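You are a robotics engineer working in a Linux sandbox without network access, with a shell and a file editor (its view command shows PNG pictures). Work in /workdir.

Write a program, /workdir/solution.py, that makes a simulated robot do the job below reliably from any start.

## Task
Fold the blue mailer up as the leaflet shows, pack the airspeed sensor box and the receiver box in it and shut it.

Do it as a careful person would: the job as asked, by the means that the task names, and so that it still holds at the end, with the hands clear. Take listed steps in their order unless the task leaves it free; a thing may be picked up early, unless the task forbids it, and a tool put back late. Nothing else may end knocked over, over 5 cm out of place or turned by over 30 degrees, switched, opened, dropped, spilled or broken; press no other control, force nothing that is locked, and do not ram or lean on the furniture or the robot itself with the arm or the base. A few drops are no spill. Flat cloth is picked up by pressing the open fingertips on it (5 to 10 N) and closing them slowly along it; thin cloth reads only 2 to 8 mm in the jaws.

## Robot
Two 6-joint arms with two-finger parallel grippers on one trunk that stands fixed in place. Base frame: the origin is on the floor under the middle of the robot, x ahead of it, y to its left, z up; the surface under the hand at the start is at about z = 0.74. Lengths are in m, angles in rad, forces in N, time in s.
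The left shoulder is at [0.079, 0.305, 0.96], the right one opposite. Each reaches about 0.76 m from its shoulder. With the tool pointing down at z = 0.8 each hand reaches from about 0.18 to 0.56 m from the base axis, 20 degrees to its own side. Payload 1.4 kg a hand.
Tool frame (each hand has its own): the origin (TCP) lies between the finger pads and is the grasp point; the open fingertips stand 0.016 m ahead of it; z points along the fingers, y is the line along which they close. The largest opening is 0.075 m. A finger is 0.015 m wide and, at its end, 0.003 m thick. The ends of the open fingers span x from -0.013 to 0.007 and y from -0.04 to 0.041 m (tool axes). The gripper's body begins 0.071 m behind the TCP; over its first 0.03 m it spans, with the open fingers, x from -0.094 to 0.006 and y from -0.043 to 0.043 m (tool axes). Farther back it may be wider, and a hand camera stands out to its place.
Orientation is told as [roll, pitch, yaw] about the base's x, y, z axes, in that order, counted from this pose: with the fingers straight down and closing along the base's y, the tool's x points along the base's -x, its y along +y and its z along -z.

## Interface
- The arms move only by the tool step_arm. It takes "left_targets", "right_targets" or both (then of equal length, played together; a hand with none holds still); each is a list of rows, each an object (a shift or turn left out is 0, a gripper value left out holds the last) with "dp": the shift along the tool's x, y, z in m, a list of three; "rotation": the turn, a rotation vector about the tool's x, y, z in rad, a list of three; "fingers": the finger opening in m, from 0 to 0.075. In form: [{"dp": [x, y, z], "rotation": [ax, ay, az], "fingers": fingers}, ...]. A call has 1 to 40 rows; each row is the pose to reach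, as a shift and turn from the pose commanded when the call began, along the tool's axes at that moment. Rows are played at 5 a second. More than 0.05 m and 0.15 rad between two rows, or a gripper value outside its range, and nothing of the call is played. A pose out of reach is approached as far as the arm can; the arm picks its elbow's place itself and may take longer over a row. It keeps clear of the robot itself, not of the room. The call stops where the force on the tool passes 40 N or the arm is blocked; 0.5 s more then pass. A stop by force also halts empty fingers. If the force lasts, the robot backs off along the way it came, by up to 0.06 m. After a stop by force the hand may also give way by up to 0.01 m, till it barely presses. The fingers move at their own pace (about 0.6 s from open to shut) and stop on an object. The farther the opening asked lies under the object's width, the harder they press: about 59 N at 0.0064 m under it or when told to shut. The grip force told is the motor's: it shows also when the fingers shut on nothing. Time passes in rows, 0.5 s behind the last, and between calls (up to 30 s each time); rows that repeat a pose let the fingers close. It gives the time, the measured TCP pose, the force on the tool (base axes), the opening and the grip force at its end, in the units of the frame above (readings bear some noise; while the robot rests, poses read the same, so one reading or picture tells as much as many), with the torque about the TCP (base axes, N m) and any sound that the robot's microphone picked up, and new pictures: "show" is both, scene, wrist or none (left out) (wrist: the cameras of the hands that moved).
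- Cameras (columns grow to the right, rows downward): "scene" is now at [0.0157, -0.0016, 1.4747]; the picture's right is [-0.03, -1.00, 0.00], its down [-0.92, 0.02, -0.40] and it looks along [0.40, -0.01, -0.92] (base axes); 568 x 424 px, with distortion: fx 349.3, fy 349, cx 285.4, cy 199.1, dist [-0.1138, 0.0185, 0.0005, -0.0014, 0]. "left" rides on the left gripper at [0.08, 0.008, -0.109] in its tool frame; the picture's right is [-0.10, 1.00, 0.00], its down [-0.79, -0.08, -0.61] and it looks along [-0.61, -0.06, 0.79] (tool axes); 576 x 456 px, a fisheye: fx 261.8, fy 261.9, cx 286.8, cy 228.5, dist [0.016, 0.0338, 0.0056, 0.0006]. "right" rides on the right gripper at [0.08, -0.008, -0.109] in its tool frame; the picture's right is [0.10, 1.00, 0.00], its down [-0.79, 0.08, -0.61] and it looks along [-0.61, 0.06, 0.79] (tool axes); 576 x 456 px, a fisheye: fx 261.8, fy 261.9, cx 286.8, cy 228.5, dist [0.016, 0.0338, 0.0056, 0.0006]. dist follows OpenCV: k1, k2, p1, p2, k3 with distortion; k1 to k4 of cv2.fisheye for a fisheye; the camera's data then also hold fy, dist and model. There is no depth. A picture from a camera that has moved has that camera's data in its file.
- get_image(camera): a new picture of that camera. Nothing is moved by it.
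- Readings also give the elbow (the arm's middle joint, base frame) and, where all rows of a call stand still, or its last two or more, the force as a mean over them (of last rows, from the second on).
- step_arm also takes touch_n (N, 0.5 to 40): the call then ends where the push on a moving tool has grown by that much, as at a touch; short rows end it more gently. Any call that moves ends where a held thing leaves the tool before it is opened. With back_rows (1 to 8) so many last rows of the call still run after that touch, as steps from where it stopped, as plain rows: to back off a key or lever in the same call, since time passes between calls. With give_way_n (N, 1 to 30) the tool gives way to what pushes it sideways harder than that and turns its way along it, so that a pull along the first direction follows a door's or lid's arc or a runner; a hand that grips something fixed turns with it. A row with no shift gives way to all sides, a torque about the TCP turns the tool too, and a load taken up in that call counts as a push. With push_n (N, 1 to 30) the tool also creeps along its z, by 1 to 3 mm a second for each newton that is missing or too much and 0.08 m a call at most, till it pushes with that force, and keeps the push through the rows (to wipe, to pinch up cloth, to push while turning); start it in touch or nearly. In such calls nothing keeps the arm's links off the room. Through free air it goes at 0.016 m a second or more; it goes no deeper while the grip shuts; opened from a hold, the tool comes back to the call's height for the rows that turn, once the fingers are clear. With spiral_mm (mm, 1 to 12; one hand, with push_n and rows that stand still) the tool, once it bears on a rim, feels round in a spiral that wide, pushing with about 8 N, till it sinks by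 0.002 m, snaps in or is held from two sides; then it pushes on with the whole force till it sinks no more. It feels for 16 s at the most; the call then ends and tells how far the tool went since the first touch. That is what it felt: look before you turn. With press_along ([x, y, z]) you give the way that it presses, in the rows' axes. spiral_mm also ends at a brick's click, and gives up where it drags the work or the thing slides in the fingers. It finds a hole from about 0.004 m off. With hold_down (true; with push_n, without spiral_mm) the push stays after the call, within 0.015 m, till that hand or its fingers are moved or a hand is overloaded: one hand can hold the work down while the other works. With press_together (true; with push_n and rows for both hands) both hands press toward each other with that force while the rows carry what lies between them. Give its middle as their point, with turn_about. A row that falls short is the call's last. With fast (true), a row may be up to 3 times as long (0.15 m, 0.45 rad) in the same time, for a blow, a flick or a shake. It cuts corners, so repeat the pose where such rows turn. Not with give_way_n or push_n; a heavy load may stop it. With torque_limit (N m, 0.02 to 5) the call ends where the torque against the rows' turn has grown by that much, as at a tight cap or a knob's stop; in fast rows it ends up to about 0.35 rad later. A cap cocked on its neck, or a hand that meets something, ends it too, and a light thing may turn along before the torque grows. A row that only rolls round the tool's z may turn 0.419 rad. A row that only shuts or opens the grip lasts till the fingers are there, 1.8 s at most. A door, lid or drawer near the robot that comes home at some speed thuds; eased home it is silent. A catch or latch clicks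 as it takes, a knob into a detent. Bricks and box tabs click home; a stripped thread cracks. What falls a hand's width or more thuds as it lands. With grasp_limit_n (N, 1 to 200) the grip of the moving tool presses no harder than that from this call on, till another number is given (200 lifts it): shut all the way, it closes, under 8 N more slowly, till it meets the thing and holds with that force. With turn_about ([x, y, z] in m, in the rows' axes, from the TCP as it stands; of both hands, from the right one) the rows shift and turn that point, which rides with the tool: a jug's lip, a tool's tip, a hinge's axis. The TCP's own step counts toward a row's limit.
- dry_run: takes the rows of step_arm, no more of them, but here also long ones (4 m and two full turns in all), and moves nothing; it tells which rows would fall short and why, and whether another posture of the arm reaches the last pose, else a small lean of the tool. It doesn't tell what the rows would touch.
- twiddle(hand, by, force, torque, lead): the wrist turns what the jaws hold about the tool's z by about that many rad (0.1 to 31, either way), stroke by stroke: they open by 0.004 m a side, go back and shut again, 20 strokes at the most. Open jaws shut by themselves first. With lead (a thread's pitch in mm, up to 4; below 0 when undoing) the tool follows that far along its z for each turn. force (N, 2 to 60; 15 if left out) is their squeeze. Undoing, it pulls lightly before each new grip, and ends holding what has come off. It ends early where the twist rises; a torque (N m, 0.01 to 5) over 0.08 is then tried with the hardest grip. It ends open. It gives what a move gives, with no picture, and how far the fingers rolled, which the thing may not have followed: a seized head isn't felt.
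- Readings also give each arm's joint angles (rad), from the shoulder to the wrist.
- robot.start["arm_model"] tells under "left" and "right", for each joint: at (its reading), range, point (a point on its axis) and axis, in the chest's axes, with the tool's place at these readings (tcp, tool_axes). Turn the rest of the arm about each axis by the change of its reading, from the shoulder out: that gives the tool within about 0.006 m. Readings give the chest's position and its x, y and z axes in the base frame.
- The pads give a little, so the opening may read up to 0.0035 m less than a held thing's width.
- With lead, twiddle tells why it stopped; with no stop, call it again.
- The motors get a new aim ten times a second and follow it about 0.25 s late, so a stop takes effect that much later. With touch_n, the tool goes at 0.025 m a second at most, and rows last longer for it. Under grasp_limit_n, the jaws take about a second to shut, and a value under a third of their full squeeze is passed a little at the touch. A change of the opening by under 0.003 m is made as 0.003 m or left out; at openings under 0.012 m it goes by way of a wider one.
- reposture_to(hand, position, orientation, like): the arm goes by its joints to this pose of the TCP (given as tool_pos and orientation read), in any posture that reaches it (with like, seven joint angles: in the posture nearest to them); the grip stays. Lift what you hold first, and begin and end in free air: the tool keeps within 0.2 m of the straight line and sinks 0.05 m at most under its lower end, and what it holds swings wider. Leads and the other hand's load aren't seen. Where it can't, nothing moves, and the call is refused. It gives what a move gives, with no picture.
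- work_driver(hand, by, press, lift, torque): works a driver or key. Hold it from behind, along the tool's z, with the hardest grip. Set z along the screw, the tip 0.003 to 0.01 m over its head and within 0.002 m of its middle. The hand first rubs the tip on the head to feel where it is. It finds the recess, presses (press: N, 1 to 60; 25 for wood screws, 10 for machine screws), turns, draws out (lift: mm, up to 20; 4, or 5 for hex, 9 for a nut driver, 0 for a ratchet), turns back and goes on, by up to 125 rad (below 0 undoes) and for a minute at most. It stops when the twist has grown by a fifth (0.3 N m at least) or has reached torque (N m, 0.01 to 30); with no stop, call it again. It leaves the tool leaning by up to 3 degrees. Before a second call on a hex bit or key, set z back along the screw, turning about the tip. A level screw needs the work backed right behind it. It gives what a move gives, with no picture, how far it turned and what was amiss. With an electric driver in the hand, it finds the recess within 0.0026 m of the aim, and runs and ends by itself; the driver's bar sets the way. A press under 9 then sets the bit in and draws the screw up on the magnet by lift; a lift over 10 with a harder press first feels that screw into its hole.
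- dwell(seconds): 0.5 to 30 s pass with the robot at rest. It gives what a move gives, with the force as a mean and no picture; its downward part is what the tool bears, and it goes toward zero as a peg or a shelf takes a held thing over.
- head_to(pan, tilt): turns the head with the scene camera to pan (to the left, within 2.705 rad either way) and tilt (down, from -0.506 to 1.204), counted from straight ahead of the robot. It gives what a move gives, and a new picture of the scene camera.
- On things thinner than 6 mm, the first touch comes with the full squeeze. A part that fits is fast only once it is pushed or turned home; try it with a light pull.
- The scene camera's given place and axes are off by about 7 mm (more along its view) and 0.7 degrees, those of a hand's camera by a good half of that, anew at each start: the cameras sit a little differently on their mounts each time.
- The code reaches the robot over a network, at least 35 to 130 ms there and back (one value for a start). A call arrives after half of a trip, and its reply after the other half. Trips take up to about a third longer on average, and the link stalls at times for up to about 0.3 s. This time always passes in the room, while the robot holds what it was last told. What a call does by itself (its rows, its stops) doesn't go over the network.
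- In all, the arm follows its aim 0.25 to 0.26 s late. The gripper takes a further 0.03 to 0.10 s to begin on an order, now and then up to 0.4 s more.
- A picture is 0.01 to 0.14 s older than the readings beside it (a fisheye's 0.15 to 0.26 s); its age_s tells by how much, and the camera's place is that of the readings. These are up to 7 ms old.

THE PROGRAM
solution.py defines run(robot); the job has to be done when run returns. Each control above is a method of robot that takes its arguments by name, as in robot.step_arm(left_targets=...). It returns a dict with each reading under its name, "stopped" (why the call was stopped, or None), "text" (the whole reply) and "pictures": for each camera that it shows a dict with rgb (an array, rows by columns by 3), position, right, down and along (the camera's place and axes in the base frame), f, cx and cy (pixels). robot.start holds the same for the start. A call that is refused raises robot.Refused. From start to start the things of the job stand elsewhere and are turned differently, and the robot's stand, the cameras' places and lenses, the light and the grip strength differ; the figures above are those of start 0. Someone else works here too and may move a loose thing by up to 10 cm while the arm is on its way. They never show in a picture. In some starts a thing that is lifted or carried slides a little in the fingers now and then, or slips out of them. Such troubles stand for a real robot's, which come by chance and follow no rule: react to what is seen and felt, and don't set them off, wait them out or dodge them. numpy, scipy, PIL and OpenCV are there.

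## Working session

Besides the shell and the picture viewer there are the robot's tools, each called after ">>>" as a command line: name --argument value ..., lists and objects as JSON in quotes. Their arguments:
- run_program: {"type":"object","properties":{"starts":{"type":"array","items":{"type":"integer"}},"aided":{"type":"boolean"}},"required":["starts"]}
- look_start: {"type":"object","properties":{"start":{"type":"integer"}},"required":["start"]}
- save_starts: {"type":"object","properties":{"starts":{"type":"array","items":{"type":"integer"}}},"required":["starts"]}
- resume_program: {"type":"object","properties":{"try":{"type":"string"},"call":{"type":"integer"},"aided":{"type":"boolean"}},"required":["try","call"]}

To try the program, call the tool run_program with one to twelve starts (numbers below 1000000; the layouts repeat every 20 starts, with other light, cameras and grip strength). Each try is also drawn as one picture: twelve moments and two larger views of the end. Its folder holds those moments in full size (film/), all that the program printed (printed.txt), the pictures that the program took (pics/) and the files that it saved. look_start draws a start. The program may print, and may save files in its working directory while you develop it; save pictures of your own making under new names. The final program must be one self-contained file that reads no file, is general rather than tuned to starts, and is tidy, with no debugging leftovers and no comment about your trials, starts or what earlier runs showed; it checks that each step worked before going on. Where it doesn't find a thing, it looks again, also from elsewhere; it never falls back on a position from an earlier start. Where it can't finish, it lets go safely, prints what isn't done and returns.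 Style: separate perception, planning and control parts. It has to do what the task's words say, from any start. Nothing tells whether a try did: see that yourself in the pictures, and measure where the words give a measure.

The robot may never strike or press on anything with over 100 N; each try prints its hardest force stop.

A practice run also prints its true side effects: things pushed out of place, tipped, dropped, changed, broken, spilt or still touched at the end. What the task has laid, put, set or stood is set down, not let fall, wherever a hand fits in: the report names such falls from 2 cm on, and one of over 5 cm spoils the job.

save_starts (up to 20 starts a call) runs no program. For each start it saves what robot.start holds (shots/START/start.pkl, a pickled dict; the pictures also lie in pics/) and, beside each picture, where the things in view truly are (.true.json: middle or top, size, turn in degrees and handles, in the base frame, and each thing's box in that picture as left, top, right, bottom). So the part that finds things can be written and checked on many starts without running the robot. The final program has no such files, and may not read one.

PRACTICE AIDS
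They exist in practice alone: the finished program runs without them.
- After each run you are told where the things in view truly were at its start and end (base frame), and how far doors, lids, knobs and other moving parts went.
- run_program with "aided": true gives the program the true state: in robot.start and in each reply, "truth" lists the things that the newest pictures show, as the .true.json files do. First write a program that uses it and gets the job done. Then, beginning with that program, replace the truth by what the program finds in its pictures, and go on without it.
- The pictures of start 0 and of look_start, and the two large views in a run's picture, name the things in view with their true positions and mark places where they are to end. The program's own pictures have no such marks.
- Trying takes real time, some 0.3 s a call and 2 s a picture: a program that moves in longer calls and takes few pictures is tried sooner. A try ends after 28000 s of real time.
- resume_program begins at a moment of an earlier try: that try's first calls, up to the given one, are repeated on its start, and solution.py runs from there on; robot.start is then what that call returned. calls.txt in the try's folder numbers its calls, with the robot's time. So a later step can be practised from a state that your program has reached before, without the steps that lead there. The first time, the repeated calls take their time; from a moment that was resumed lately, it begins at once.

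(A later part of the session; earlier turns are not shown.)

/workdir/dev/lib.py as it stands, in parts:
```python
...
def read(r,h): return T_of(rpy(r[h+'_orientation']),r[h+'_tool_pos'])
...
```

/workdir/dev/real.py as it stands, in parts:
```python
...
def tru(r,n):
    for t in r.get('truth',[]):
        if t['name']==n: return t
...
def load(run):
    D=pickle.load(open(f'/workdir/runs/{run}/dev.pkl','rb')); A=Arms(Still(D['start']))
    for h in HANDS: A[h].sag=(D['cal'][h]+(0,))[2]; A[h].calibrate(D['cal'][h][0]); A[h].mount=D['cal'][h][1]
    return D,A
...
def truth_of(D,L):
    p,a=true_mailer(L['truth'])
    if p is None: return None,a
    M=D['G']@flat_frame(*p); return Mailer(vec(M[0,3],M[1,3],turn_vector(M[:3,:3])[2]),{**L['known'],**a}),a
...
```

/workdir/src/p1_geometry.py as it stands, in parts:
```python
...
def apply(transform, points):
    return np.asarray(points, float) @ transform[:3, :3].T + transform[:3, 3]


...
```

```bash
cd /workdir && cat src/p3_vision.py
```

```text
# ----------------------------------------------------------------------------------------
# Perception
# ----------------------------------------------------------------------------------------

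JOINT_PLAY = vec(0.1, 0.12, 0.15, 0.3, 0.3, 0.3)      # scatter of the true joints from view to view
ERROR_SPREAD = vec(0.7, 0.7, 0.7, 3.5, 3.5, 3.5, 3, 3, 3, 0.4, 0.4, 0.4)
MOUNT_SPREAD = vec(3, 3, 3, 0.4, 0.4, 0.4)
TIP_MARK = vec(5.5, 1.5, 12.5)                         # the corner of a fingertip that the camera sees


class View:
    """One picture of a hand camera, with the arms as they stood."""

    def __init__(self, arms, hand, picture):
        self.arm, self.picture = arms[hand], picture
        self.joints, self.opening, self.play = self.arm.joints, self.arm.opening, np.zeros(6)
        axes = nearest_turn(np.transpose([picture["right"], picture["down"], picture["along"]]))
        self.on_tool = inv(self.arm.reading) @ frame(axes, 1000 * np.array(picture["position"]) - TABLE_HEIGHT * Z)
        self.stance = [(arm, arm.joints, arm.opening) for arm in arms.arm.values()]
        red, green, blue = np.moveaxis(cv2.GaussianBlur(picture["rgb"].astype(np.float32), (0, 0), 0.7), 2, 0)
        self.contrast = blue - red
        self.blueness = (blue - red) / (blue + red + 10)
        self.yellowness = (green - blue) / (green + blue + 10)
        self.redness = (red - green) / (red + green + 10)
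        self.brightness = (red + green + blue) / 3
        self.locate()
        self.mask_robot()

    def locate(self):
        """Places the camera by the arm's calibration."""
        arm = self.arm
        tool, points, axes = arm.chain.forward(self.joints + self.play)
        tips = TIP_MARK * [1, 0, 1]
        self.camera = tool @ hinge_frame(tips, arm.errors[9:], 1) @ self.on_tool @ frame(turn(arm.mount[3:]), arm.mount[:3])
        self.camera[2, 3] += arm.sag
        self.eye = self.camera[:3, 3]
        self.joint_twists = np.array([twist(point, axis) for point, axis in zip(points, axes)])
        zeroed, points, axes = arm.chain.forward(ZEROED_JOINTS)
        drifts = [slide(np.radians(np.cross(axis, zeroed[:3, 3] - point))) for point, axis in zip(points, axes)]
        self.error_twists = np.vstack([self.joint_twists - drifts, [slide(axis) for axis in (X, Y, Z)],
                                       [twist(apply(tool, tips), axis) for axis in tool[:3, :3].T]])

    def project(self, points):
        x, y, z = np.moveaxis((points - self.eye) @ self.camera[:3, :3], -1, 0)
        radius = np.hypot(x, y) + 1e-9
        angle = np.minimum(np.arctan2(radius, z), 1.7)
        lens = self.picture
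        scale = angle * np.polyval([*lens["dist"][3::-1], 1], angle ** 2) / radius
        return np.stack([lens["f"] * x * scale + lens["cx"], lens["fy"] * y * scale + lens["cy"]], -1)

    def mask_robot(self):
        """Marks the pixels that show neither the robot nor the lens's dark rim."""
        usable = np.zeros(self.brightness.shape, np.uint8)
        cv2.circle(usable, (int(self.picture["cx"]), int(self.picture["cy"])), 295, 1, -1)
        for arm, joints, opening in self.stance:
            tool = arm.chain.forward(joints)[0]
            if tool[2, 3] > 100 and norm(tool[:3, 3] - self.eye) > 400:    # behind all that is looked at
                continue
            parts = hand_parts(opening) + ([] if arm is self.arm else [CAMERA_BODY])
            for part in parts:
                cloud = np.vstack([part] + [(part + np.roll(part, k, 0)) / 2 for k in range(1, 5)])
                cloud = apply(tool, cloud)
                cloud = cloud[(cloud - self.eye) @ self.camera[:3, 2] > 0]
                if len(cloud) > 2:
                    cv2.fillConvexPoly(usable, cv2.convexHull(np.int32(self.project(cloud))), 0)
        self.usable = cv2.erode(usable, np.ones((7, 7), np.uint8), borderValue=0).astype(np.float32)
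        self.evidence = {}

    def share(self, colour):
        """For each pixel, from 0 to 1, whether it has that colour."""
        def ramp(values, low, high):
            return np.clip((values - low) / (high - low), 0, 1)

        if colour == "blue":
            return ramp(self.blueness, 0.1, 0.2)
        hue = self.yellowness - 2.2 * self.redness
        table_hue = np.median(np.r_[hue[(self.blueness < -0.2) & (hue < -0.04)], -0.125])
        yellow = ramp(hue - table_hue, 0.07, 0.11) * ramp(self.yellowness, 0.12, 0.17)
        if colour == "yellow":
            return yellow
        if colour == "brown":
            return ramp(-self.blueness, 0.14, 0.22) * (1 - yellow)
        table = np.median(np.r_[self.blueness[self.blueness < -0.2], -0.3])
        return ramp(-np.abs(self.blueness - table - 0.28), -0.085, -0.055) * ramp(self.brightness, 35, 60)

    def agreement(self, colour, polygons):
        """Pixels of that colour under the polygons, less the others there."""
        if colour not in self.evidence:
            self.evidence[colour] = cv2.resize((2 * self.share(colour) - 1) * self.usable, None, fx=0.5, fy=0.5,
                                               interpolation=cv2.INTER_AREA)
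        cover = np.zeros(self.evidence[colour].shape, np.uint8)
        for polygon in polygons:
            cv2.fillPoly(cover, [np.int32(8 * polygon - 4)], 1, shift=4)
        return float((cover * self.evidence[colour]).sum())

    def sample(self, image, pixels):
        return map_coordinates(image, [pixels[..., 1], pixels[..., 0]], order=1)

    def expected_edges(self, mailer):
        """The points of the panels' edges that should show, their ways across and along the edge, their
        panels, and whether more blue lies beyond them, so that only the shade changes."""
        middle, outward, normal = mailer.edges()
        inside = self.sample(self.usable, self.project(middle)) > 0.99
        middle, outward, normal, owners, cut = (each[inside] for each in (middle, outward, normal, BLANK.owners, BLANK.cut))
        distance = norm(self.eye - middle, axis=1)
        sight, pixel = (self.eye - middle) / distance[:, None], distance / self.picture["f"]
        facing = (normal * sight).sum(1)
        face = normal * np.sign(facing)[:, None]
        along = np.cross(face, outward)
        across = np.cross(along, sight)
        across /= norm(across, axis=1, keepdims=True) + 1e-9
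        points = middle + CARD / 2 * np.where(cut[:, None], face, across)
        frames = np.array(list(mailer.frames.values()))
        before, _ = BLANK.first_met(frames, self.eye, points - 2 * pixel[:, None] * across)
        beyond, neighbour = BLANK.first_met(frames, self.eye, points + 3 * pixel[:, None] * across)
        free = (before > 1 - (3 + 3 / np.abs(facing).clip(0.2)) / distance) & (np.abs(facing) > 0.12)
        free &= beyond > 1 - np.where(cut, 4, 12) / distance
        shaded = np.isfinite(beyond) & ~(cut & (CARD * (outward * sight).sum(1) > 0.8 * pixel))
        stands_out = (np.abs((frames[neighbour, :3, 2] * normal).sum(1)) < 0.87) & (beyond > 1 + 2 / distance)
        keep = free & (~shaded | stands_out)
        points = np.where((shaded & ~cut)[:, None], middle, points)
        return [each[keep] for each in (points, across, along, owners, shaded)]

    def find_edges(self, mailer, reach):
        """For each expected edge point: how many pixels beyond it the nearest real edge lies (NaN for none),
        how it moves with a twist of its panel, that panel, and whether it is a mere change of shade."""
        points, across, along, owners, shaded = self.expected_edges(mailer)
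        pixels = self.project(points)
        slope = np.stack([self.project(points + 0.1 * axis) - pixels for axis in (X, Y, Z)], -1) / 0.1
        tangent = np.einsum("nij,nj->ni", slope, along)
        tangent /= norm(tangent, axis=1, keepdims=True) + 1e-9
        normal = tangent[:, ::-1] * [1, -1]
        normal *= np.sign(np.einsum("ni,nij,nj->n", normal, slope, across))[:, None]
        steps = np.arange(-reach - 3.0, reach + 3.5)
        lines = pixels[:, None] + steps[:, None] * normal[:, None]
        contrast = np.mean([self.sample(self.contrast, lines + way * tangent[:, None]) for way in (-1.5, 0, 1.5)], 0)
        blue, usable = self.sample(self.blueness, lines), self.sample(self.usable, lines)
        fall = contrast[:, :-2] - contrast[:, 2:]
        fall = np.where(shaded[:, None], np.abs(fall), fall)
        before, here, after = fall[:, 1:-3], fall[:, 2:-2], fall[:, 3:-1]
        inner, outer = blue[:, 1:-5], np.minimum(blue[:, 4:-2], blue[:, 5:-1])
        stronger = np.maximum(contrast[:, 1:-5], contrast[:, 5:-1])
        clear = np.where(shaded[:, None], here > 0.13 * stronger + 1.5, outer < 0.55 * inner)
        found = (here >= before) & (here > after) & (inner > 0.15) & clear & (usable[:, 6:] > 0.99)
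        where = np.where(found, steps[3:-3] + 0.5 * (after - before) / np.maximum(2 * here - before - after, 1e-6), np.inf)
        offsets = where[np.arange(len(where)), np.abs(where).argmin(1)] if len(where) else np.zeros(0)
        gradient = np.einsum("ni,nij->nj", normal, slope)
        return np.where(np.isfinite(offsets), offsets, np.nan), np.hstack([np.cross(points, gradient), gradient]), owners, shaded


def climb(score, values, steps, rounds=4):
    """Pattern search for the highest score, halving the steps from round to round."""
    values, best = np.array(values, float), score(values)
    for scale in 0.5 ** np.arange(rounds):
        for _ in range(12):
            before = best
            for step in np.diag(steps) * scale:
                for trial in (values + step, values - step):
                    if (result := score(trial)) > best:
                        values, best = trial, result
                        break
            if best == before:
                break
    return values, best


def largest_patch(mask):
    count, labels, stats, _ = cv2.connectedComponentsWithStats(mask.astype(np.uint8))
    if count < 2:
        raise Trouble("nothing is to be seen where it is looked for")
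    return labels == 1 + stats[1:, cv2.CC_STAT_AREA].argmax()


def mailer_agreement(views, mailer):
    faces = mailer.faces()
    points, splits = np.vstack(faces), np.cumsum([len(face) for face in faces])[:-1]
    return sum(view.agreement("blue", np.split(view.project(points), splits)) for view in views)


def fit_edges(views, mailer, spreads, reaches, calibrate=False, lift=0.01):
    """Fits the mailer's place, the creases named in `spreads` and, if asked, the arms' calibration.

    Returns the mailer and the share of its expected edges that was seen.
    """
    creases, first = list(spreads), mailer
    arms = list(dict.fromkeys(view.arm for view in views)) if calibrate else []
    spread = np.concatenate([[50, 50, 20, 1.5 * lift, lift, lift], list(spreads.values())] + [ERROR_SPREAD for _ in arms]
                            + [JOINT_PLAY for _ in views])
    arm_start = 6 + len(creases)
    view_start = arm_start + 12 * len(arms)
    values = np.concatenate([np.zeros(arm_start)] + [arm.errors for arm in arms]
                            + [view.play for view in views])
    for reach in reaches:
        frames = mailer.frames
        middle, axes = mailer.pose[:3, 3], mailer.pose[:3, :3].T
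        place_twists = np.array([slide(X), slide(Y), twist(middle, Z), slide(Z), twist(middle, axes[0]), twist(middle, axes[1])])
        rows, offsets, trust = [], [], []
        for number, view in enumerate(views):
            found, wrench, owners, shaded = view.find_edges(mailer, reach)
            jacobian = np.zeros((len(found), len(values)))
            jacobian[:, :6] = wrench @ place_twists.T
            for column, name in enumerate(creases, 6):
                hinge = twist(apply(frames[name], PANELS[name].pivot), frames[name][:3, :3] @ PANELS[name].axis)
                jacobian[:, column] = wrench @ hinge * np.isin(owners, [PANEL_NUMBER[n] for n in carried_by(name)])
            if calibrate:
                column = arm_start + 12 * arms.index(view.arm)
                jacobian[:, column:column + 12] = -wrench @ view.error_twists.T
            jacobian[:, view_start + 6 * number:][:, :6] = -wrench @ view.joint_twists.T
            rows.append(jacobian)
            offsets.append(found)
            trust.append(np.where(shaded, 0.3, 1))
        offsets = np.concatenate(offsets)
        seen = ~np.isnan(offsets)
        jacobian, offsets, trust = np.vstack(rows)[seen], offsets[seen], np.concatenate(trust)[seen]
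        scale, step = max(reach / 4, 0.7), np.zeros(len(values))
        for _ in range(5):
            weight = trust / (1 + ((offsets - jacobian @ step) / scale) ** 2) / (3 * scale) ** 2
            information = (jacobian.T * weight) @ jacobian + np.diag(spread ** -2.0)
            step = np.linalg.solve(information, (jacobian.T * weight) @ offsets - values / spread ** 2)
        values += step
        mailer = Mailer(first.place + values[:3], {**first.angles, **{
            name: first[name] + change for name, change in zip(creases, values[6:])}}, first.lift + values[3:6])
        for arm, part in zip(arms, values[arm_start:view_start].reshape(-1, 12)):
            arm.calibrate(part)
        for view, play in zip(views, values[view_start:].reshape(-1, 6)):
            view.play = play.copy()
            view.locate()
    return mailer, (np.abs(offsets - jacobian @ step) < 1.5).sum() / max(len(seen), 1)


def fit_mount(views):
    """Finds how one camera sits on its hand, from its open fingertips before changing backgrounds."""
    view, arm = views[0], views[0].arm
    image = np.median([each.brightness + np.abs(each.contrast) for each in views], 0)
    marks = apply(arm.chain.forward(view.joints)[0],
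                  [(TIP_MARK + view.opening / 2 * Y) * [1, sign, 1] for sign in (1, -1)])
    seen = []
    for corner in np.int32(view.project(marks)) - 30:
        patch = cv2.resize(image[corner[1]:, corner[0]:][:60, :60], None, fx=4, fy=4)
        dark = patch < (np.percentile(patch, 3) + np.median(patch[:160])) / 2
        seen.append(corner + (np.argwhere(largest_patch(dark))[:480, ::-1].mean(0) - 1.5) / 4)

    def misfit(mount):
        arm.mount = mount
        view.locate()
        return np.r_[(view.project(marks) - seen).ravel() / 0.4, mount / MOUNT_SPREAD]

    result = least_squares(misfit, np.zeros(6))
    arm.mount = result.x if result.cost < 20 else np.zeros(6)
    for each in views:
        each.locate()
    return result.cost < 20


class TableMap:
    """A grid over the table in reach, onto which views are laid."""
    STEP = 4.0
    CORNER = vec(100, -480)

    def __init__(self):
        self.cells = np.dstack(np.meshgrid(np.arange(100, 760, self.STEP), np.arange(-480, 480, self.STEP), indexing="ij"))

    def votes(self, views, colours, height, mailer=None):
        """For each cell, the share of the views that show one of the colours at that height over it.

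        A view has no vote where the robot or the mailer is in the way.
        """
        points = np.dstack([self.cells, np.full(self.cells.shape[:2], height)])
        total, count = 0, 0.02
        for view in views:
            pixels = view.project(points)
            weight = view.sample(view.usable, pixels) * ((view.eye[2] - height) / norm(view.eye - points, axis=2)) ** 2
            if mailer:
                along, _ = BLANK.first_met(np.array(list(mailer.frames.values())), view.eye, points.reshape(-1, 3))
                weight *= along.reshape(weight.shape) > 1
            total += weight * view.sample(np.minimum(sum(view.share(colour) for colour in colours), 1), pixels)
            count += weight
        return total / count

    def around(self, place, radius):
        return norm(self.cells - place[:2], axis=2) < radius

    def cover(self, outlines, margin=0):
        """The cells under the convex hulls of some point sets, and up to a margin around them."""
        mask = np.zeros(self.cells.shape[:2], np.uint8)
        for outline in outlines:
            corners = (np.asarray(outline)[:, :2] - self.CORNER) / self.STEP
            cv2.fillConvexPoly(mask, cv2.convexHull(np.int32(16 * corners[:, ::-1])), 1, shift=4)
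        return self.STEP * cv2.distanceTransform(1 - mask, cv2.DIST_L2, 5) <= margin


TABLE = TableMap()


def find_blank(views):
    """Finds the flat blank and, from its edges in all the views, calibrates both arms."""
    middle = TABLE.cells[largest_patch(TABLE.votes(views, ["blue"], CARD) > 0.6)].mean(0)
    guesses = [vec(*(middle - 55 * np.array(cos_sin(yaw))), yaw) for yaw in range(-180, 180, 15)]
    guess = max(guesses, key=lambda place: mailer_agreement(views[:6], Mailer(place)))
    place, _ = climb(lambda place: mailer_agreement(views, Mailer(place)), guess, [16, 16, 6], rounds=2)
    mailer, _ = fit_edges(views, Mailer(place), {}, (40, 30, 20, 14, 10, 6), calibrate=True)
    for view in views:
        view.mask_robot()
    return fit_edges(views, mailer, {}, (8, 5, 3, 3), calibrate=True)


def likeness(views, mailer):
    """How well the views bear the mailer out, by its edges and its colour."""
    edges = 0
    for view in views:
        offsets, _, _, shaded = view.find_edges(mailer, 3)
        edges += (np.nan_to_num(1 - (offsets / 4) ** 2) - np.where(shaded, 0.3, 0.45)).sum()
    return edges + mailer_agreement(views, mailer) / 25


def follow_mailer(views, mailer, ranges, lift):
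    """Finds the mailer again near its last place, with the named creases anywhere in their ranges."""
    spreads = {name: min((high - low) / 3, 15) for name, (low, high) in ranges.items()}
    for _ in range(3):
        angles = mailer.angles
        place, _ = climb(lambda place: mailer_agreement(views, Mailer(place, angles)), mailer.place, [24, 24, 8])
        fits = [fit_edges(views, Mailer(start, angles), spreads, (10, 6, 4), lift=lift)[0] for start in (mailer.place, place)]
        mailer = fitted = max(fits, key=lambda each: likeness(views, each))
        for name in sorted(ranges, key=PANEL_NUMBER.get):
            others = [mailer.folded({name: angle}) for angle in np.arange(*ranges[name], 4.0) if abs(angle - mailer[name]) > 5]
            mailer = max([mailer] + others, key=lambda each: likeness(views, each) + 3 * len(views) * (each is mailer))
        if mailer is fitted:
            break
    return fit_edges(views, mailer, spreads, (4, 3), lift=lift)


def search_mailer(views, mailer, ranges, lift):
    """The same for a mailer that may be far from its last place."""
    shapes = [mailer] + [mailer.folded({name: angle}) for name in ("back", "lid") if name in ranges
                         for angle in np.linspace(*ranges[name], 4)]
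    guesses = [Mailer(mailer.place + (x, y, yaw), shape.angles) for shape in shapes
               for x in range(-120, 121, 40) for y in range(-120, 121, 40) for yaw in (-45, -20, 0, 20, 45)]
    guesses.sort(key=lambda guess: -mailer_agreement(views, guess))
    return max((follow_mailer(views, guess, ranges, lift) for guess in guesses[:3]), key=lambda fit: likeness(views, fit[0]))


def has_left(views, item):
    """Whether bare table shows where a box was."""
    grid = np.dstack(np.meshgrid(*[np.linspace(-0.4, 0.4, 9) * size for size in item.size[:2]], item.size[2])).reshape(-1, 3)
    points, box, table = apply(flat_frame(*item.place), grid), 0, 0
    for view in views:
        pixels = view.project(points)
        box += view.sample(view.share(item.colour) * view.usable, pixels).sum()
        table += view.sample(view.share("brown") * view.usable, pixels).sum()
    return table > 10 + 0.15 * box


def find_item(views, item, area=True, mailer=None, least=0.5):
    """The place of a box on the table whose middle is in an area."""
    votes = TABLE.votes(views, [item.colour], item.size[2], mailer).astype(np.float32)
    grid = np.dstack(np.meshgrid(*[TABLE.STEP * np.arange(-16, 17)] * 2, indexing="ij"))
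    matches = []
    for yaw in range(0, 180, 10):
        local = grid @ turn(yaw * Z)[:2, :2]
        beyond = np.dstack([local, -local]) - np.tile(item.size[:2], 2) / 2
        outside = beyond.max(2)
        bands = [(beyond.argmax(2) == side) & (outside > 6) & (outside < 20) for side in range(4)]
        top, *sides = (cv2.filter2D(votes, -1, np.float32(area / area.sum())) for area in [outside < 0] + bands)
        match = (top - (np.mean(sides, 0) + np.max(sides, 0)) / 2) * area
        matches.append((match.max(), *TABLE.cells.reshape(-1, 2)[match.argmax()], yaw))
    quality, *guess = max(matches)
    if quality < least:
        raise Trouble(f"the {item.name} is not to be seen")

    def agreement(place):
        corners = item.corners(place)
        return sum(view.agreement(item.colour, [cv2.convexHull(np.float32(view.project(corners)))]) for view in views)

    return climb(agreement, guess, [4, 4, 6])[0]


def find_packed(views, item, mailer):
    """The place of what shows of a box in the mailer, or None."""
    inside = TABLE.cover([apply(mailer.pose, block(5 - WALL_X, WALL_X - 5, 12 - SIDE_Y, SIDE_Y - 12, 0, 0))])
    seen = inside & (TABLE.votes(views, [item.colour], CARD + item.size[2], mailer) > 0.5)
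    if mailer["front"] < 60 or seen.sum() * TABLE.STEP ** 2 < 0.35 * item.size[0] * item.size[1]:
        return None
    return np.r_[TABLE.cells[seen].mean(0), mailer.place[2]]


def find_clear_table(views, mailer, items):
    """The cells of the table that bear nothing, or just the mailer or a box."""
    bare = TABLE.votes(views, ["brown", "blue"], 0) > 0.5
    bare |= TABLE.cover(mailer.faces(), 6) | TABLE.cover([item.corners(item.place) for item in items], 22)
    return largest_patch(cv2.morphologyEx(bare.astype(np.uint8), cv2.MORPH_OPEN, np.ones((9, 9), np.uint8)))
```

```bash
cd /workdir && cat src/p2_models.py; cat dev/real.py; cat mk.py; ls dev
```

```text
# ----------------------------------------------------------------------------------------
# Shapes of the mailer, the boxes and the hands
# ----------------------------------------------------------------------------------------

CARD = 2.6
WALL_X, SIDE_Y, WALL_HEIGHT = 56.4, 93.2, 63.1
LID_X, TUCK_X = 119.3, 229.2
EAR_Y, INNER_Y, INNER_END, WING_Y, WING_END = 90.0, 163.0, 223.6, 82.0, 136.0


@dataclass
class Panel:
    """A piece of the flat blank, hinged on its parent."""
    parent: str
    pivot: np.ndarray
    axis: np.ndarray
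    outline: np.ndarray


def make_panels():
    """The floor, walls, lid and tuck, and the side panels named "left ear" and so on."""
    def panel(parent, x, y, axis, outline):
        return Panel(parent, vec(x, y, CARD / 2), axis, np.array(outline, float))

    panels = {
        "floor": panel(None, 0, 0, Z, rectangle(-WALL_X, WALL_X, -SIDE_Y, SIDE_Y)),
        "front": panel("floor", -WALL_X, 0, Y, mirrored(
            [(-109.5, 2), (-112.4, 7), (-119.5, 10), (-119.5, EAR_Y), (-WALL_X, EAR_Y)])),
        "back": panel("floor", WALL_X, 0, -Y, rectangle(WALL_X, LID_X, -EAR_Y, EAR_Y)),
        "lid": panel("back", LID_X, 0, -Y, rectangle(LID_X, TUCK_X, -WING_Y, WING_Y)),
        "tuck": panel("lid", TUCK_X, 0, -Y, mirrored(
            [(TUCK_X, 77.6), (268, 77.6), (278, 75), (285.3, 67.6), (288, 57.6)])),
    }
    ear = [(59.6, EAR_Y), (117.2, EAR_Y), (115.6, 119), (101.2, 141.6), (60, 141.6)]
    wing = [(120.4, WING_Y), (126.8, 100), (135, 111.5), (144, 120), (156, 129), (168.8, WING_END),
            (204, WING_END), (223, 84), (223, WING_Y)]
    for side in HANDS:
        for name, parent, y, outline in (
                ("back ear", "back", EAR_Y, ear),
                ("front ear", "front", EAR_Y, [(-x, y) for x, y in ear]),
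                ("outer", "floor", SIDE_Y, rectangle(-57.2, 57.2, SIDE_Y, 156.3)),
                ("top", side + " outer", 156.3, rectangle(-53.4, 53.4, 156.3, INNER_Y)),
                ("inner", side + " top", INNER_Y,
                 [(-53.4, INNER_Y), (53.4, INNER_Y), (50.6, INNER_END), (-50.6, INNER_END)]),
                ("wing", "lid", WING_Y, wing)):
            panels[f"{side} {name}"] = panel(parent, 0, SIGN[side] * y, SIGN[side] * X,
                                             np.array(outline) * [1, SIGN[side]])
    return panels


PANELS = make_panels()
PANEL_NUMBER = {name: number for number, name in enumerate(PANELS)}


def carried_by(crease):
    """Names of the panels that turn with a crease."""
    return [crease] + [name for child, panel in PANELS.items() if panel.parent == crease
                       for name in carried_by(child)]


def panel_frames(angles, pose=np.eye(4)):
    """For each panel, the frame that takes its points from the flat blank to where they are."""
    frames = {None: pose}
    for name, panel in PANELS.items():
        frames[name] = frames[panel.parent] @ hinge_frame(panel.pivot, panel.axis, angles.get(name, 0))
    return {name: frames[name] for name in PANELS}


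class Blank:
    """The flat blank as a map of its panels and as points along their edges."""
    CORNER = vec(-130, -235)

    def __init__(self):
        self.map = np.full((860, 940), -1, np.int16)
        points, normals, owners = [], [], []
        for number, panel in enumerate(PANELS.values()):
            corners = panel.outline
            cv2.fillPoly(self.map, [np.int32(2 * (corners - self.CORNER))[:, ::-1]], number)
            way = np.sign(cv2.contourArea(np.float32(corners), oriented=True))
            for a, b in zip(corners, np.roll(corners, -1, 0)):
                count = int(norm(b - a) / 5)
                for t in (np.arange(count) + 0.5) / max(count, 1):
                    points.append([*(a + t * (b - a)), CARD / 2])
                    normals.append(way * vec(b[1] - a[1], a[0] - b[0], 0) / norm(b - a))
                    owners.append(number)
        self.points, self.normals, self.owners = np.array(points), np.array(normals), np.array(owners)
        self.cut = self.panel_at(self.points + 1.2 * self.normals) < 0
        self.rims = [np.array([[*(a + t * (b - a)), CARD / 2]
                               for a, b in zip(panel.outline, np.roll(panel.outline, -1, 0))
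                               for t in np.arange(0, 1, 1 / (1 + int(norm(b - a) / 25)))])
                     for panel in PANELS.values()]

    def panel_at(self, points):
        cell = np.clip(2 * (points[..., :2] - self.CORNER), 0, np.array(self.map.shape) - 1).astype(int)
        return self.map[cell[..., 0], cell[..., 1]]

    def first_met(self, frames, eye, points):
        """How far along the ray to each point (1 is at the point) a panel is met, and which one."""
        origins = (eye - frames[:, None, :3, 3]) @ frames[:, :3, :3]
        rays = (points - eye) @ frames[:, :3, :3]
        along = (CARD / 2 - origins[..., 2]) / (rays[..., 2] + 1e-9)
        hit = (along > 0) & (self.panel_at(origins + along[..., None] * rays) == np.arange(len(frames))[:, None])
        along = np.where(hit, along, np.inf)
        return along.min(0), along.argmin(0)


BLANK = Blank()


@dataclass(frozen=True)
class Mailer:
    """Where the mailer is (x, y, yaw) and how far each crease is folded."""
    place: np.ndarray
    angles: dict = field(default_factory=dict)
    lift: np.ndarray = field(default_factory=lambda: np.zeros(3))   # height, roll and pitch of its floor

    @property
    def pose(self):
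        return flat_frame(*self.place)

    @cached_property
    def frames(self):
        return panel_frames(self.angles, self.pose @ frame(turn([*self.lift[1:], 0]), self.lift[0] * Z))

    def __getitem__(self, crease):
        return self.angles.get(crease, 0.0)

    def folded(self, angles):
        return replace(self, angles={**self.angles, **angles})

    def edges(self):
        """Points along the panels' edges, the way out of the panel at each and the panel's normal."""
        placed = np.array(list(self.frames.values()))[BLANK.owners]
        points, outward = (np.einsum("nij,nj->ni", placed[:, :3, :3], each) for each in (BLANK.points, BLANK.normals))
        return points + placed[:, :3, 3], outward, placed[:, :3, 2]

    def faces(self):
        return [apply(placed, rim) for placed, rim in zip(self.frames.values(), BLANK.rims)]


@dataclass
class Item:
    """A box to be packed; its place is x, y and the yaw of its long side."""
    name: str
    colour: str
    size: np.ndarray
    place: np.ndarray = None
    packed: bool = False

    def __str__(self):
        return self.name

    def corners(self, place, margin=0.0):
        x, y = self.size[:2] / 2 + margin
        return apply(flat_frame(*place), block(-x, x, -y, y, 0, self.size[2]))


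def block(x0, x1, y0, y1, z0, z1):
    return np.array([(x, y, z) for x in (x0, x1) for y in (y0, y1) for z in (z0, z1)], float)


CAMERA_BODY = block(55, 105, -25, 25, -145, -95)


def hand_parts(opening):
    """Convex pieces of a hand, in its tool frame."""
    parts = [block(-94, 6, -43, 43, -101, -71), block(-77, -11, -33, 33, -270, -101)]
    for sign in (1, -1):
        sections = [[(x, sign * (opening / 2 + y), z) for x in (x0, x1) for y in (0, thickness)]
                    for z, x0, x1, thickness in ((16, -8, 3, 2.5), (-12, -29, 4, 6), (-42, -55, 6, 17),
                                                 (-58, -99, 7, 23), (-72, -99, 8, 23))]
        parts += [np.array(a + b, float) for a, b in zip(sections, sections[1:])]
    return parts

import glob,pickle,time,sys,os
for f in sorted(glob.glob('/workdir/src/p*.py')): exec(compile(open(f).read(),f,'exec'))
np.set_printoptions(precision=2,suppress=True,linewidth=200)
class Still:
    def __init__(s,st): s.start=st
def tru(r,n):
    for t in r.get('truth',[]):
        if t['name']==n: return t
def overlay(view,mailer,reach=3,extra=()):
    im=cv2.resize((255*(view.picture['rgb'][...,::-1]/255.)**0.75).astype(np.uint8),None,fx=2,fy=2,interpolation=cv2.INTER_CUBIC)
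    im[cv2.resize(view.usable,None,fx=2,fy=2)<0.5,2]+=50
    p=view.expected_edges(mailer)[0]; o=view.find_edges(mailer,reach)[0]
    for (u,v),d in zip(view.project(p),o): cv2.circle(im,(int(2*u+.5),int(2*v+.5)),2,(0,255,0) if abs(d)<1.5 else (0,0,255),-1)
    for P in extra: cv2.polylines(im,[cv2.convexHull(np.int32(2*view.project(P)))],True,(255,0,255))
    return im
def survey(s,run='077'):
    st,L=pickle.load(open(f'/workdir/runs/{run}_start{s}/log.pkl','rb')); A=Arms(Still(st)); V=[]
    for r,_ in L:
        [A[h].note(r) for h in HANDS]; V+=[View(A,h,r['pictures'][h]) for h in HANDS]
    return st,A,V
CHEAT=False;VERBOSE=False;RESUME=None;LAST=99
exec(open('/workdir/dev/tail.py').read().split('class Spy')[0])
def load(run):
    D=pickle.load(open(f'/workdir/runs/{run}/dev.pkl','rb')); A=Arms(Still(D['start']))
    for h in HANDS: A[h].sag=(D['cal'][h]+(0,))[2]; A[h].calibrate(D['cal'][h][0]); A[h].mount=D['cal'][h][1]
    return D,A
def views_of(A,L):
    V=[]
    for s in L['shots']:
        for h,(r,j,o) in s['arms'].items(): A[h].reading,A[h].joints,A[h].opening=r,j,o
        V.append(View(A,s['hand'],{**s['pic'],'rgb':cv2.imdecode(s['pic']['rgb'],1)}))
    return V
def truth_of(D,L):
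    p,a=true_mailer(L['truth'])
    if p is None: return None,a
    M=D['G']@flat_frame(*p); return Mailer(vec(M[0,3],M[1,3],turn_vector(M[:3,:3])[2]),{**L['known'],**a}),a
def wire(view,mailer,scale=1,edges=True):
    im=cv2.resize((255*(view.picture['rgb'][...,::-1]/255.)**0.7).astype(np.uint8),None,fx=scale,fy=scale,interpolation=cv2.INTER_CUBIC)
    im[cv2.resize(view.usable,im.shape[1::-1])<0.5,2]+=40
    if edges:
        p=view.expected_edges(mailer)[0]; o=view.find_edges(mailer,3)[0]
        for (u,v),d in zip(view.project(p),o): cv2.circle(im,(int(scale*u+.5),int(scale*v+.5)),1,(0,255,0) if abs(d)<1.5 else (0,0,255),-1)
    return im
def sheet(ims,cols=3,name='tmp/a.png'):
    ims=ims+[ims[0]*0]*(-len(ims)%cols); cv2.imwrite('/workdir/'+name,np.vstack([np.hstack(ims[i:i+cols]) for i in range(0,len(ims),cols)]))
# python mk.py [clean] [K=V ...] [extra.py]
import sys,glob
src=''.join(open(f).read() for f in sorted(glob.glob('/workdir/src/p*.py')))
o=dict(VERBOSE='False',RESUME='None',LAST='99',HOOK='lambda job,i: None'); o.update(a.split('=',1) for a in sys.argv[1:] if '=' in a)
if 'clean' not in sys.argv: src+='\n'+'\n'.join(f'{k}={v}' for k,v in o.items())+open('/workdir/dev/tail.py').read()+''.join(open(a).read() for a in sys.argv[1:] if a.endswith('.py'))
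open('/workdir/solution.py','w').write(src)
__pycache__
cam.py
chk.py
ed.py
ev.py
geo.py
gripview.py
h.py
kcal.py
lib.py
mock.py
mock2.py
mock3.py
mock4.py
mos.py
moved.py
ops.py
opt.py
outl.py
real.py
seq.py
show.py
st.py
stiff.py
tail.py
tips.py
tr.py
wr.py
```

```bash
cd /workdir && cat dev/tail.py; cat > tmp/t9.py <<'E'
import sys; exec(open('/workdir/dev/real.py').read())
for run in sys.argv[1:]:
    D=pickle.load(open(f'/workdir/runs/{run}/dev.pkl','rb')); last=None
    for L in D['looks']:
        m,_=truth_of(D,L)
        if m is None or m['left wing']<60: continue
        o=[]
        for n in ('airspeed sensor box','receiver box'):
            t=tru(L,n)
            if t:
                p=apply(inv(m.pose)@D['G'],[*(1000*np.array(t['middle'][:2])),0]); o.append((n[0],np.round(p[:2]).tolist(),round(1000*t['middle'][2]-740)))
        print(L['n'],np.round(m.place),o)
E
python tmp/t9.py 108_start45 | tail -22
```

```text
# ---------------- dev tail ----------------
import pickle,time,traceback,glob,os
np.set_printoptions(precision=1,suppress=True,linewidth=200)
NAMES={'front wall':'front','back wall':'back','lid':'lid','tuck flap':'tuck'}
for w_ in HANDS:
    for k_,v_ in (('outer wall','outer'),('wall top','top'),('inner wall','inner'),('back ear','back ear'),('front ear','front ear'),('lid wing','wing')): NAMES[w_+' '+k_]=w_+' '+v_
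def ab(n): return {'front':'F','back':'B','lid':'L','tuck':'T'}.get(n) or n[0]+{'outer':'O','top':'P','inner':'I','back ear':'BE','front ear':'FE','wing':'W'}[n.split(' ',1)[1]]
def true_mailer(T):
    m=T.get('blue mailer'); P={NAMES[k[12:]]:t for k,t in T.items() if k[12:] in NAMES and k.startswith('blue mailer') and 'now' in t}; a={k:t['now'] for k,t in P.items()}
    if not m: return None,a
    A=[(0,0)];B=[m['centre'][:2]]
    for n,p in {'front':(-56.4,0),'back':(56.4,0),'left outer':(0,93.2),'right outer':(0,-93.2)}.items():
        if n in P and 'pivot' in P[n]: A.append(p); B.append(P[n]['pivot'][:2])
    A=np.array(A,float);B=1000*np.array(B); yaw=(m['yaw']+180)%180-90
    if len(A)>2:
        u=A-A.mean(0); b=B-B.mean(0); yaw=np.clip(np.degrees(np.arctan2((u[:,0]*b[:,1]-u[:,1]*b[:,0]).sum(),(u*b).sum())),yaw-.5,yaw+.5)
    place=np.r_[B.mean(0)-turn(yaw*Z)[:2,:2]@A.mean(0),yaw]
    for n,s,kids in (('back',1,('lid','left back ear','right back ear')),('front',-1,('left front ear','right front ear'))):
        v=[apply(inv(flat_frame(*place)),1000*np.array(P[k]['pivot'])-740*Z) for k in kids if k in P and 'pivot' in P[k]]
        if n not in a and v and not m['tilt']: a[n]=float(np.degrees(np.arctan2(v[0][2]-1.3,s*v[0][0]-56.4)).round())
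    return place,a
class Spy:
    def __init__(s,robot): s.robot=robot; s.start=robot.start; s.Refused=robot.Refused; s.n=0; s.truth={}; s.trace=[]; s.time=0
    def __getattr__(s,name):
        def f(**kw):
            s.n+=1; r=getattr(s.robot,name)(**kw); s.truth.update({t['name']:t for t in r.get('truth',[])}); s.time=r.get('time',s.time)
            odd=[l[:110] for l in r['text'].split('\n') if 'reach' in l or 'heard' in l and 'click, click' not in l or 'stop' in l.lower()]
            if odd: print('  !!',s.n,odd)
            s.last=r; return r
        return f
def fmt(a,keys=None): return ' '.join(f'{ab(k)}={v:.0f}' for k,v in a.items() if (k in keys if keys is not None else abs(v)>=1))
DEV=dict(G=np.eye(4),looks=[],states={},step='',known={},trace=[])
def shot(v): return dict(hand=v.arm.hand,pic={**v.picture,'rgb':cv2.imencode('.png',v.picture['rgb'])[1]},arms={a.hand:(a.reading,a.joints,a.opening) for a,_,_ in v.stance})
_views=Bench.views
def views(s,hands=HANDS):
    spy=s.arms.robot; spy.truth={}; V=_views(s,hands)
    for v in V: v.shot=shot(v); v.truth=dict(spy.truth)
    DEV['looks'].append(dict(step=DEV['step'],n=spy.n,shots=[v.shot for v in V],truth=dict(spy.truth),prior=s.mailer and (s.mailer.place,dict(s.mailer.angles)),doubts=dict(s.doubts),items=[i.place for i in s.items],tool={h:s.arms[h].tool for h in HANDS},known=dict(DEV['known'])))
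    return V
Bench.views=views
def gauged(place):
    M=DEV['G']@flat_frame(*place); return vec(M[0,3],M[1,3],turn_vector(M[:3,:3])[2])
_look=Bench.look
def look(s,V):
    doubts=dict(s.doubts); before=s.mailer.place; d=_look(s,V); spy=s.arms.robot; T={k:t for v in V for k,t in v.truth.items()}; place,ang=true_mailer(T); DEV['known'].update(ang)
    DEV['looks'][-1].update(result=(s.mailer.place,dict(s.mailer.angles)),shots=[v.shot for v in V],truth=T); note=''
    if place is not None:
        e=s.mailer.place-gauged(place); bad={k:v for k,v in ang.items() if abs(s.mailer[k]-v)>6 and k[-3:] not in ('top','ner')}
        if norm(e*[1,1,2])>6: note+=f' PLACE-ERR{e}'
        if bad: note+=' TRUE '+fmt(bad,bad)+' EST '+fmt(s.mailer.angles,bad)
    DEV['line']=f"({s.mailer.place[0]:.0f} {s.mailer.place[1]:.0f} {s.mailer.place[2]:.0f}) "+fmt({**s.mailer.angles,**ang},doubts)
    if (note and (len(V)>1 or doubts or 'PLACE' in note)) or VERBOSE: print(f'  look {spy.n}',note)
    return d
Bench.look=look
_play=Arms.play
def play(s,paths,**k):
    _play(s,paths,**k); spy=s.robot; place,ang=true_mailer({t['name']:t for t in spy.last.get('truth',[])}); DEV['known'].update(ang)
    DEV['trace'].append(dict(step=DEV['step'],n=spy.n,time=spy.time,place=None if place is None else gauged(place),ang=ang,tilt=spy.truth.get('blue mailer',{}).get('tilt'),
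        hands={h:(s[h].aim.point,s[h].miss,s[h].aim.force,s[h].opening,spy.last.get(h+'_finger_force'),s[h].aim.force-np.linalg.solve(s[h].softness,s[h].miss),s[h].tool) for h in paths},items={n:spy.truth[n] for n in ('airspeed sensor box','receiver box') if n in spy.truth}))
Arms.play=play
def run(robot):
    spy=Spy(robot); first=0
    if RESUME:
        name=RESUME[0] if isinstance(RESUME[0],str) else [n for n in RESUME if n[0].split('start')[1]==os.getcwd().split('start')[1]][0]
        name,n=RESUME if isinstance(name,str) else name
        old=pickle.load(open(f'/workdir/runs/{name}/dev.pkl','rb')); spy.start=old['start']; job=Job(spy); spy.n=n
        DEV.update(G=old['G'],states={k:v for k,v in old['states'].items() if k<=spy.n}); first,state=DEV['states'][spy.n]; thaw(job,state)
    else: job=Job(spy)
    DEV['start']={k:v for k,v in spy.start.items() if k!='pictures'}
    try:
        for i in range(first,first+LAST):
            DEV['states'][spy.n]=(i,freeze(job)); step=HOOK(job,i-first) or next(job.open_steps(),None)
            if not step: print('DONE',spy.n,f't{spy.time:.0f}'); break
            DEV['step']=step[0].__name__+''.join(' '+getattr(a,'colour',str(a)) for a in step[1:]); n0=spy.n; DEV['line']=''
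            try: job.attempt(*step)
            finally: print(f'{DEV["step"]} @{n0}',DEV['line'])
            if step[0].__name__=='survey' and job.mailer:
                place,_=true_mailer(spy.truth)
                if place is not None: DEV['G']=job.mailer.pose@inv(flat_frame(*place))
        DEV['states'][spy.n]=(i+1,freeze(job))
    except Exception as e: print('FAILED',spy.n,repr(e),'' if isinstance(e,Trouble) else traceback.format_exc()[-900:])
    finally:
        DEV['cal']={h:(job.arms[h].errors,job.arms[h].mount,job.arms[h].sag) for h in HANDS}; DEV['clear']=job.clear; pickle.dump(DEV,open('dev.pkl','wb'))
def plain(o):
    if isinstance(o,(Aim,Row,Mailer,Item)): return ('@',type(o).__name__,{k:plain(v) for k,v in vars(o).items() if k!='frames'})
    if isinstance(o,Counter): return copy(o)
    if isinstance(o,list): return [plain(v) for v in o]
    if isinstance(o,dict): return {k:plain(v) for k,v in o.items()}
    return copy(o)
def rich(o):
    if isinstance(o,tuple) and len(o)==3 and isinstance(o[0],str) and o[0]=='@': return globals()[o[1]](**{k:rich(v) for k,v in o[2].items()})
    if isinstance(o,(Counter,set)): return copy(o)
    if isinstance(o,list): return [rich(v) for v in o]
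    if isinstance(o,dict): return {k:rich(v) for k,v in o.items()}
    return o
def freeze(job): return plain({k:v for k,v in vars(job).items() if k!='arms'}),{h:plain({k:v for k,v in vars(job.arms[h]).items() if 'chain' not in k}) for h in HANDS},job.arms.clicks
def thaw(job,state):
    vars(job).update(rich(state[0])); job.arms.clicks=state[2]
    for h in HANDS: vars(job.arms[h]).update(rich(state[1][h])); job.arms[h].calibrate(job.arms[h].errors)Traceback (most recent call last):
  File "/workdir/tmp/t9.py", line 9, in <module>
    t=tru(L,n)
  File "<string>", line 8, in tru
TypeError: string indices must be integers, not 'str'
```

```bash
cd /workdir && sed -i "s/t=tru(L,n)/t=L['truth'].get(n)/; s/t\['middle'\]/t['centre']/g" tmp/t9.py && python tmp/t9.py 108_start45 | tail -24; for s in 27 29 36 39 40 41 42 43 44 46 47; do python tmp/t9.py 108_start$s | grep "'a'.*'r'" | tail -1; done
```

```text
391 [418.  13.   1.] [('a', [-0.0, 30.0], 12), ('r', [-68.0, -180.0], 89)]
396 [492. 117. -10.] [('a', [-16.0, 20.0], 12), ('r', [-31.0, -127.0], 9)]
401 [492. 117. -10.] [('a', [-16.0, 20.0], 12), ('r', [-31.0, -127.0], 9)]
404 [492. 117. -10.] [('a', [-16.0, 20.0], 12), ('r', [-31.0, -127.0], 9)]
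407 [492. 117. -10.] [('a', [-16.0, 20.0], 12), ('r', [-31.0, -127.0], 9)]
416 [412.  22.   0.] [('a', [-16.0, 20.0], 12), ('r', [-18.0, -116.0], 9)]
419 [412.  22.   0.] [('a', [-16.0, 20.0], 12), ('r', [-18.0, -116.0], 9)]
430 [417.  20.  -1.] [('a', [-17.0, 19.0], 12), ('r', [-21.0, -116.0], 9)]
433 [417.  20.  -1.] [('a', [-17.0, 19.0], 12), ('r', [-21.0, -116.0], 9)]
436 [417.  20.  -1.] [('a', [-17.0, 19.0], 12), ('r', [-21.0, -116.0], 9)]
446 [419.  18.  -0.] [('a', [-16.0, 19.0], 12), ('r', [-24.0, -116.0], 9)]
449 [419.  18.  -0.] [('a', [-16.0, 19.0], 12), ('r', [-24.0, -116.0], 9)]
451 [419.  18.  -0.] [('a', [-16.0, 19.0], 12), ('r', [-24.0, -116.0], 9)]
458 [419.  18.  -0.] [('a', [-16.0, 19.0], 12), ('r', [-24.0, -116.0], 9)]
461 [419.  18.  -0.] [('a', [-16.0, 19.0], 12), ('r', [-24.0, -116.0], 9)]
463 [419.  18.  -0.] [('a', [-16.0, 19.0], 12), ('r', [-24.0, -116.0], 9)]
470 [419.  18.  -1.] [('a', [-16.0, 20.0], 12), ('r', [-24.0, -115.0], 9)]
473 [419.  18.  -1.] [('a', [-16.0, 20.0], 12), ('r', [-24.0, -116.0], 9)]
475 [419.  18.  -1.] [('a', [-16.0, 20.0], 12), ('r', [-24.0, -116.0], 9)]
482 [419.  18.  -1.] [('a', [-16.0, 20.0], 12), ('r', [-24.0, -115.0], 9)]
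485 [419.  18.  -1.] [('a', [-16.0, 20.0], 12), ('r', [-24.0, -116.0], 9)]
487 [419.  18.  -1.] [('a', [-16.0, 20.0], 12), ('r', [-24.0, -116.0], 9)]
494 [419.  18.  -1.] [('a', [-16.0, 20.0], 12), ('r', [-24.0, -115.0], 9)]
497 [419.  18.  -1.] [('a', [-16.0, 20.0], 12), ('r', [-24.0, -116.0], 9)]
437 [411.  16.  -1.] [('a', [-1.0, 32.0], 12), ('r', [-5.0, -30.0], 12)]
442 [419. -41.   4.] [('a', [-3.0, 30.0], 12), ('r', [1.0, -29.0], 12)]
424 [427.  59.  -1.] [('a', [2.0, 29.0], 12), ('r', [-3.0, -31.0], 12)]
422 [420.  18.   3.] [('a', [-2.0, 28.0], 12), ('r', [-1.0, -31.0], 12)]
458 [420. -92.   0.] [('a', [-1.0, 31.0], 12), ('r', [-3.0, -30.0], 12)]
456 [421. -31.   4.] [('a', [-7.0, 31.0], 12), ('r', [-3.0, -29.0], 12)]
447 [425.  63.   2.] [('a', [-5.0, 30.0], 12), ('r', [-1.0, -32.0], 12)]
436 [425.  16.   1.] [('a', [-3.0, 30.0], 12), ('r', [-4.0, -29.0], 12)]
435 [425.  62.   1.] [('a', [-4.0, 28.0], 12), ('r', [-2.0, -32.0], 12)]
430 [426.  -1.   4.] [('a', [-5.0, 31.0], 12), ('r', [-1.0, -31.0], 12)]
465 [420.  13.  -1.] [('a', [-1.0, 31.0], 12), ('r', [-3.0, -30.0], 12)]
```

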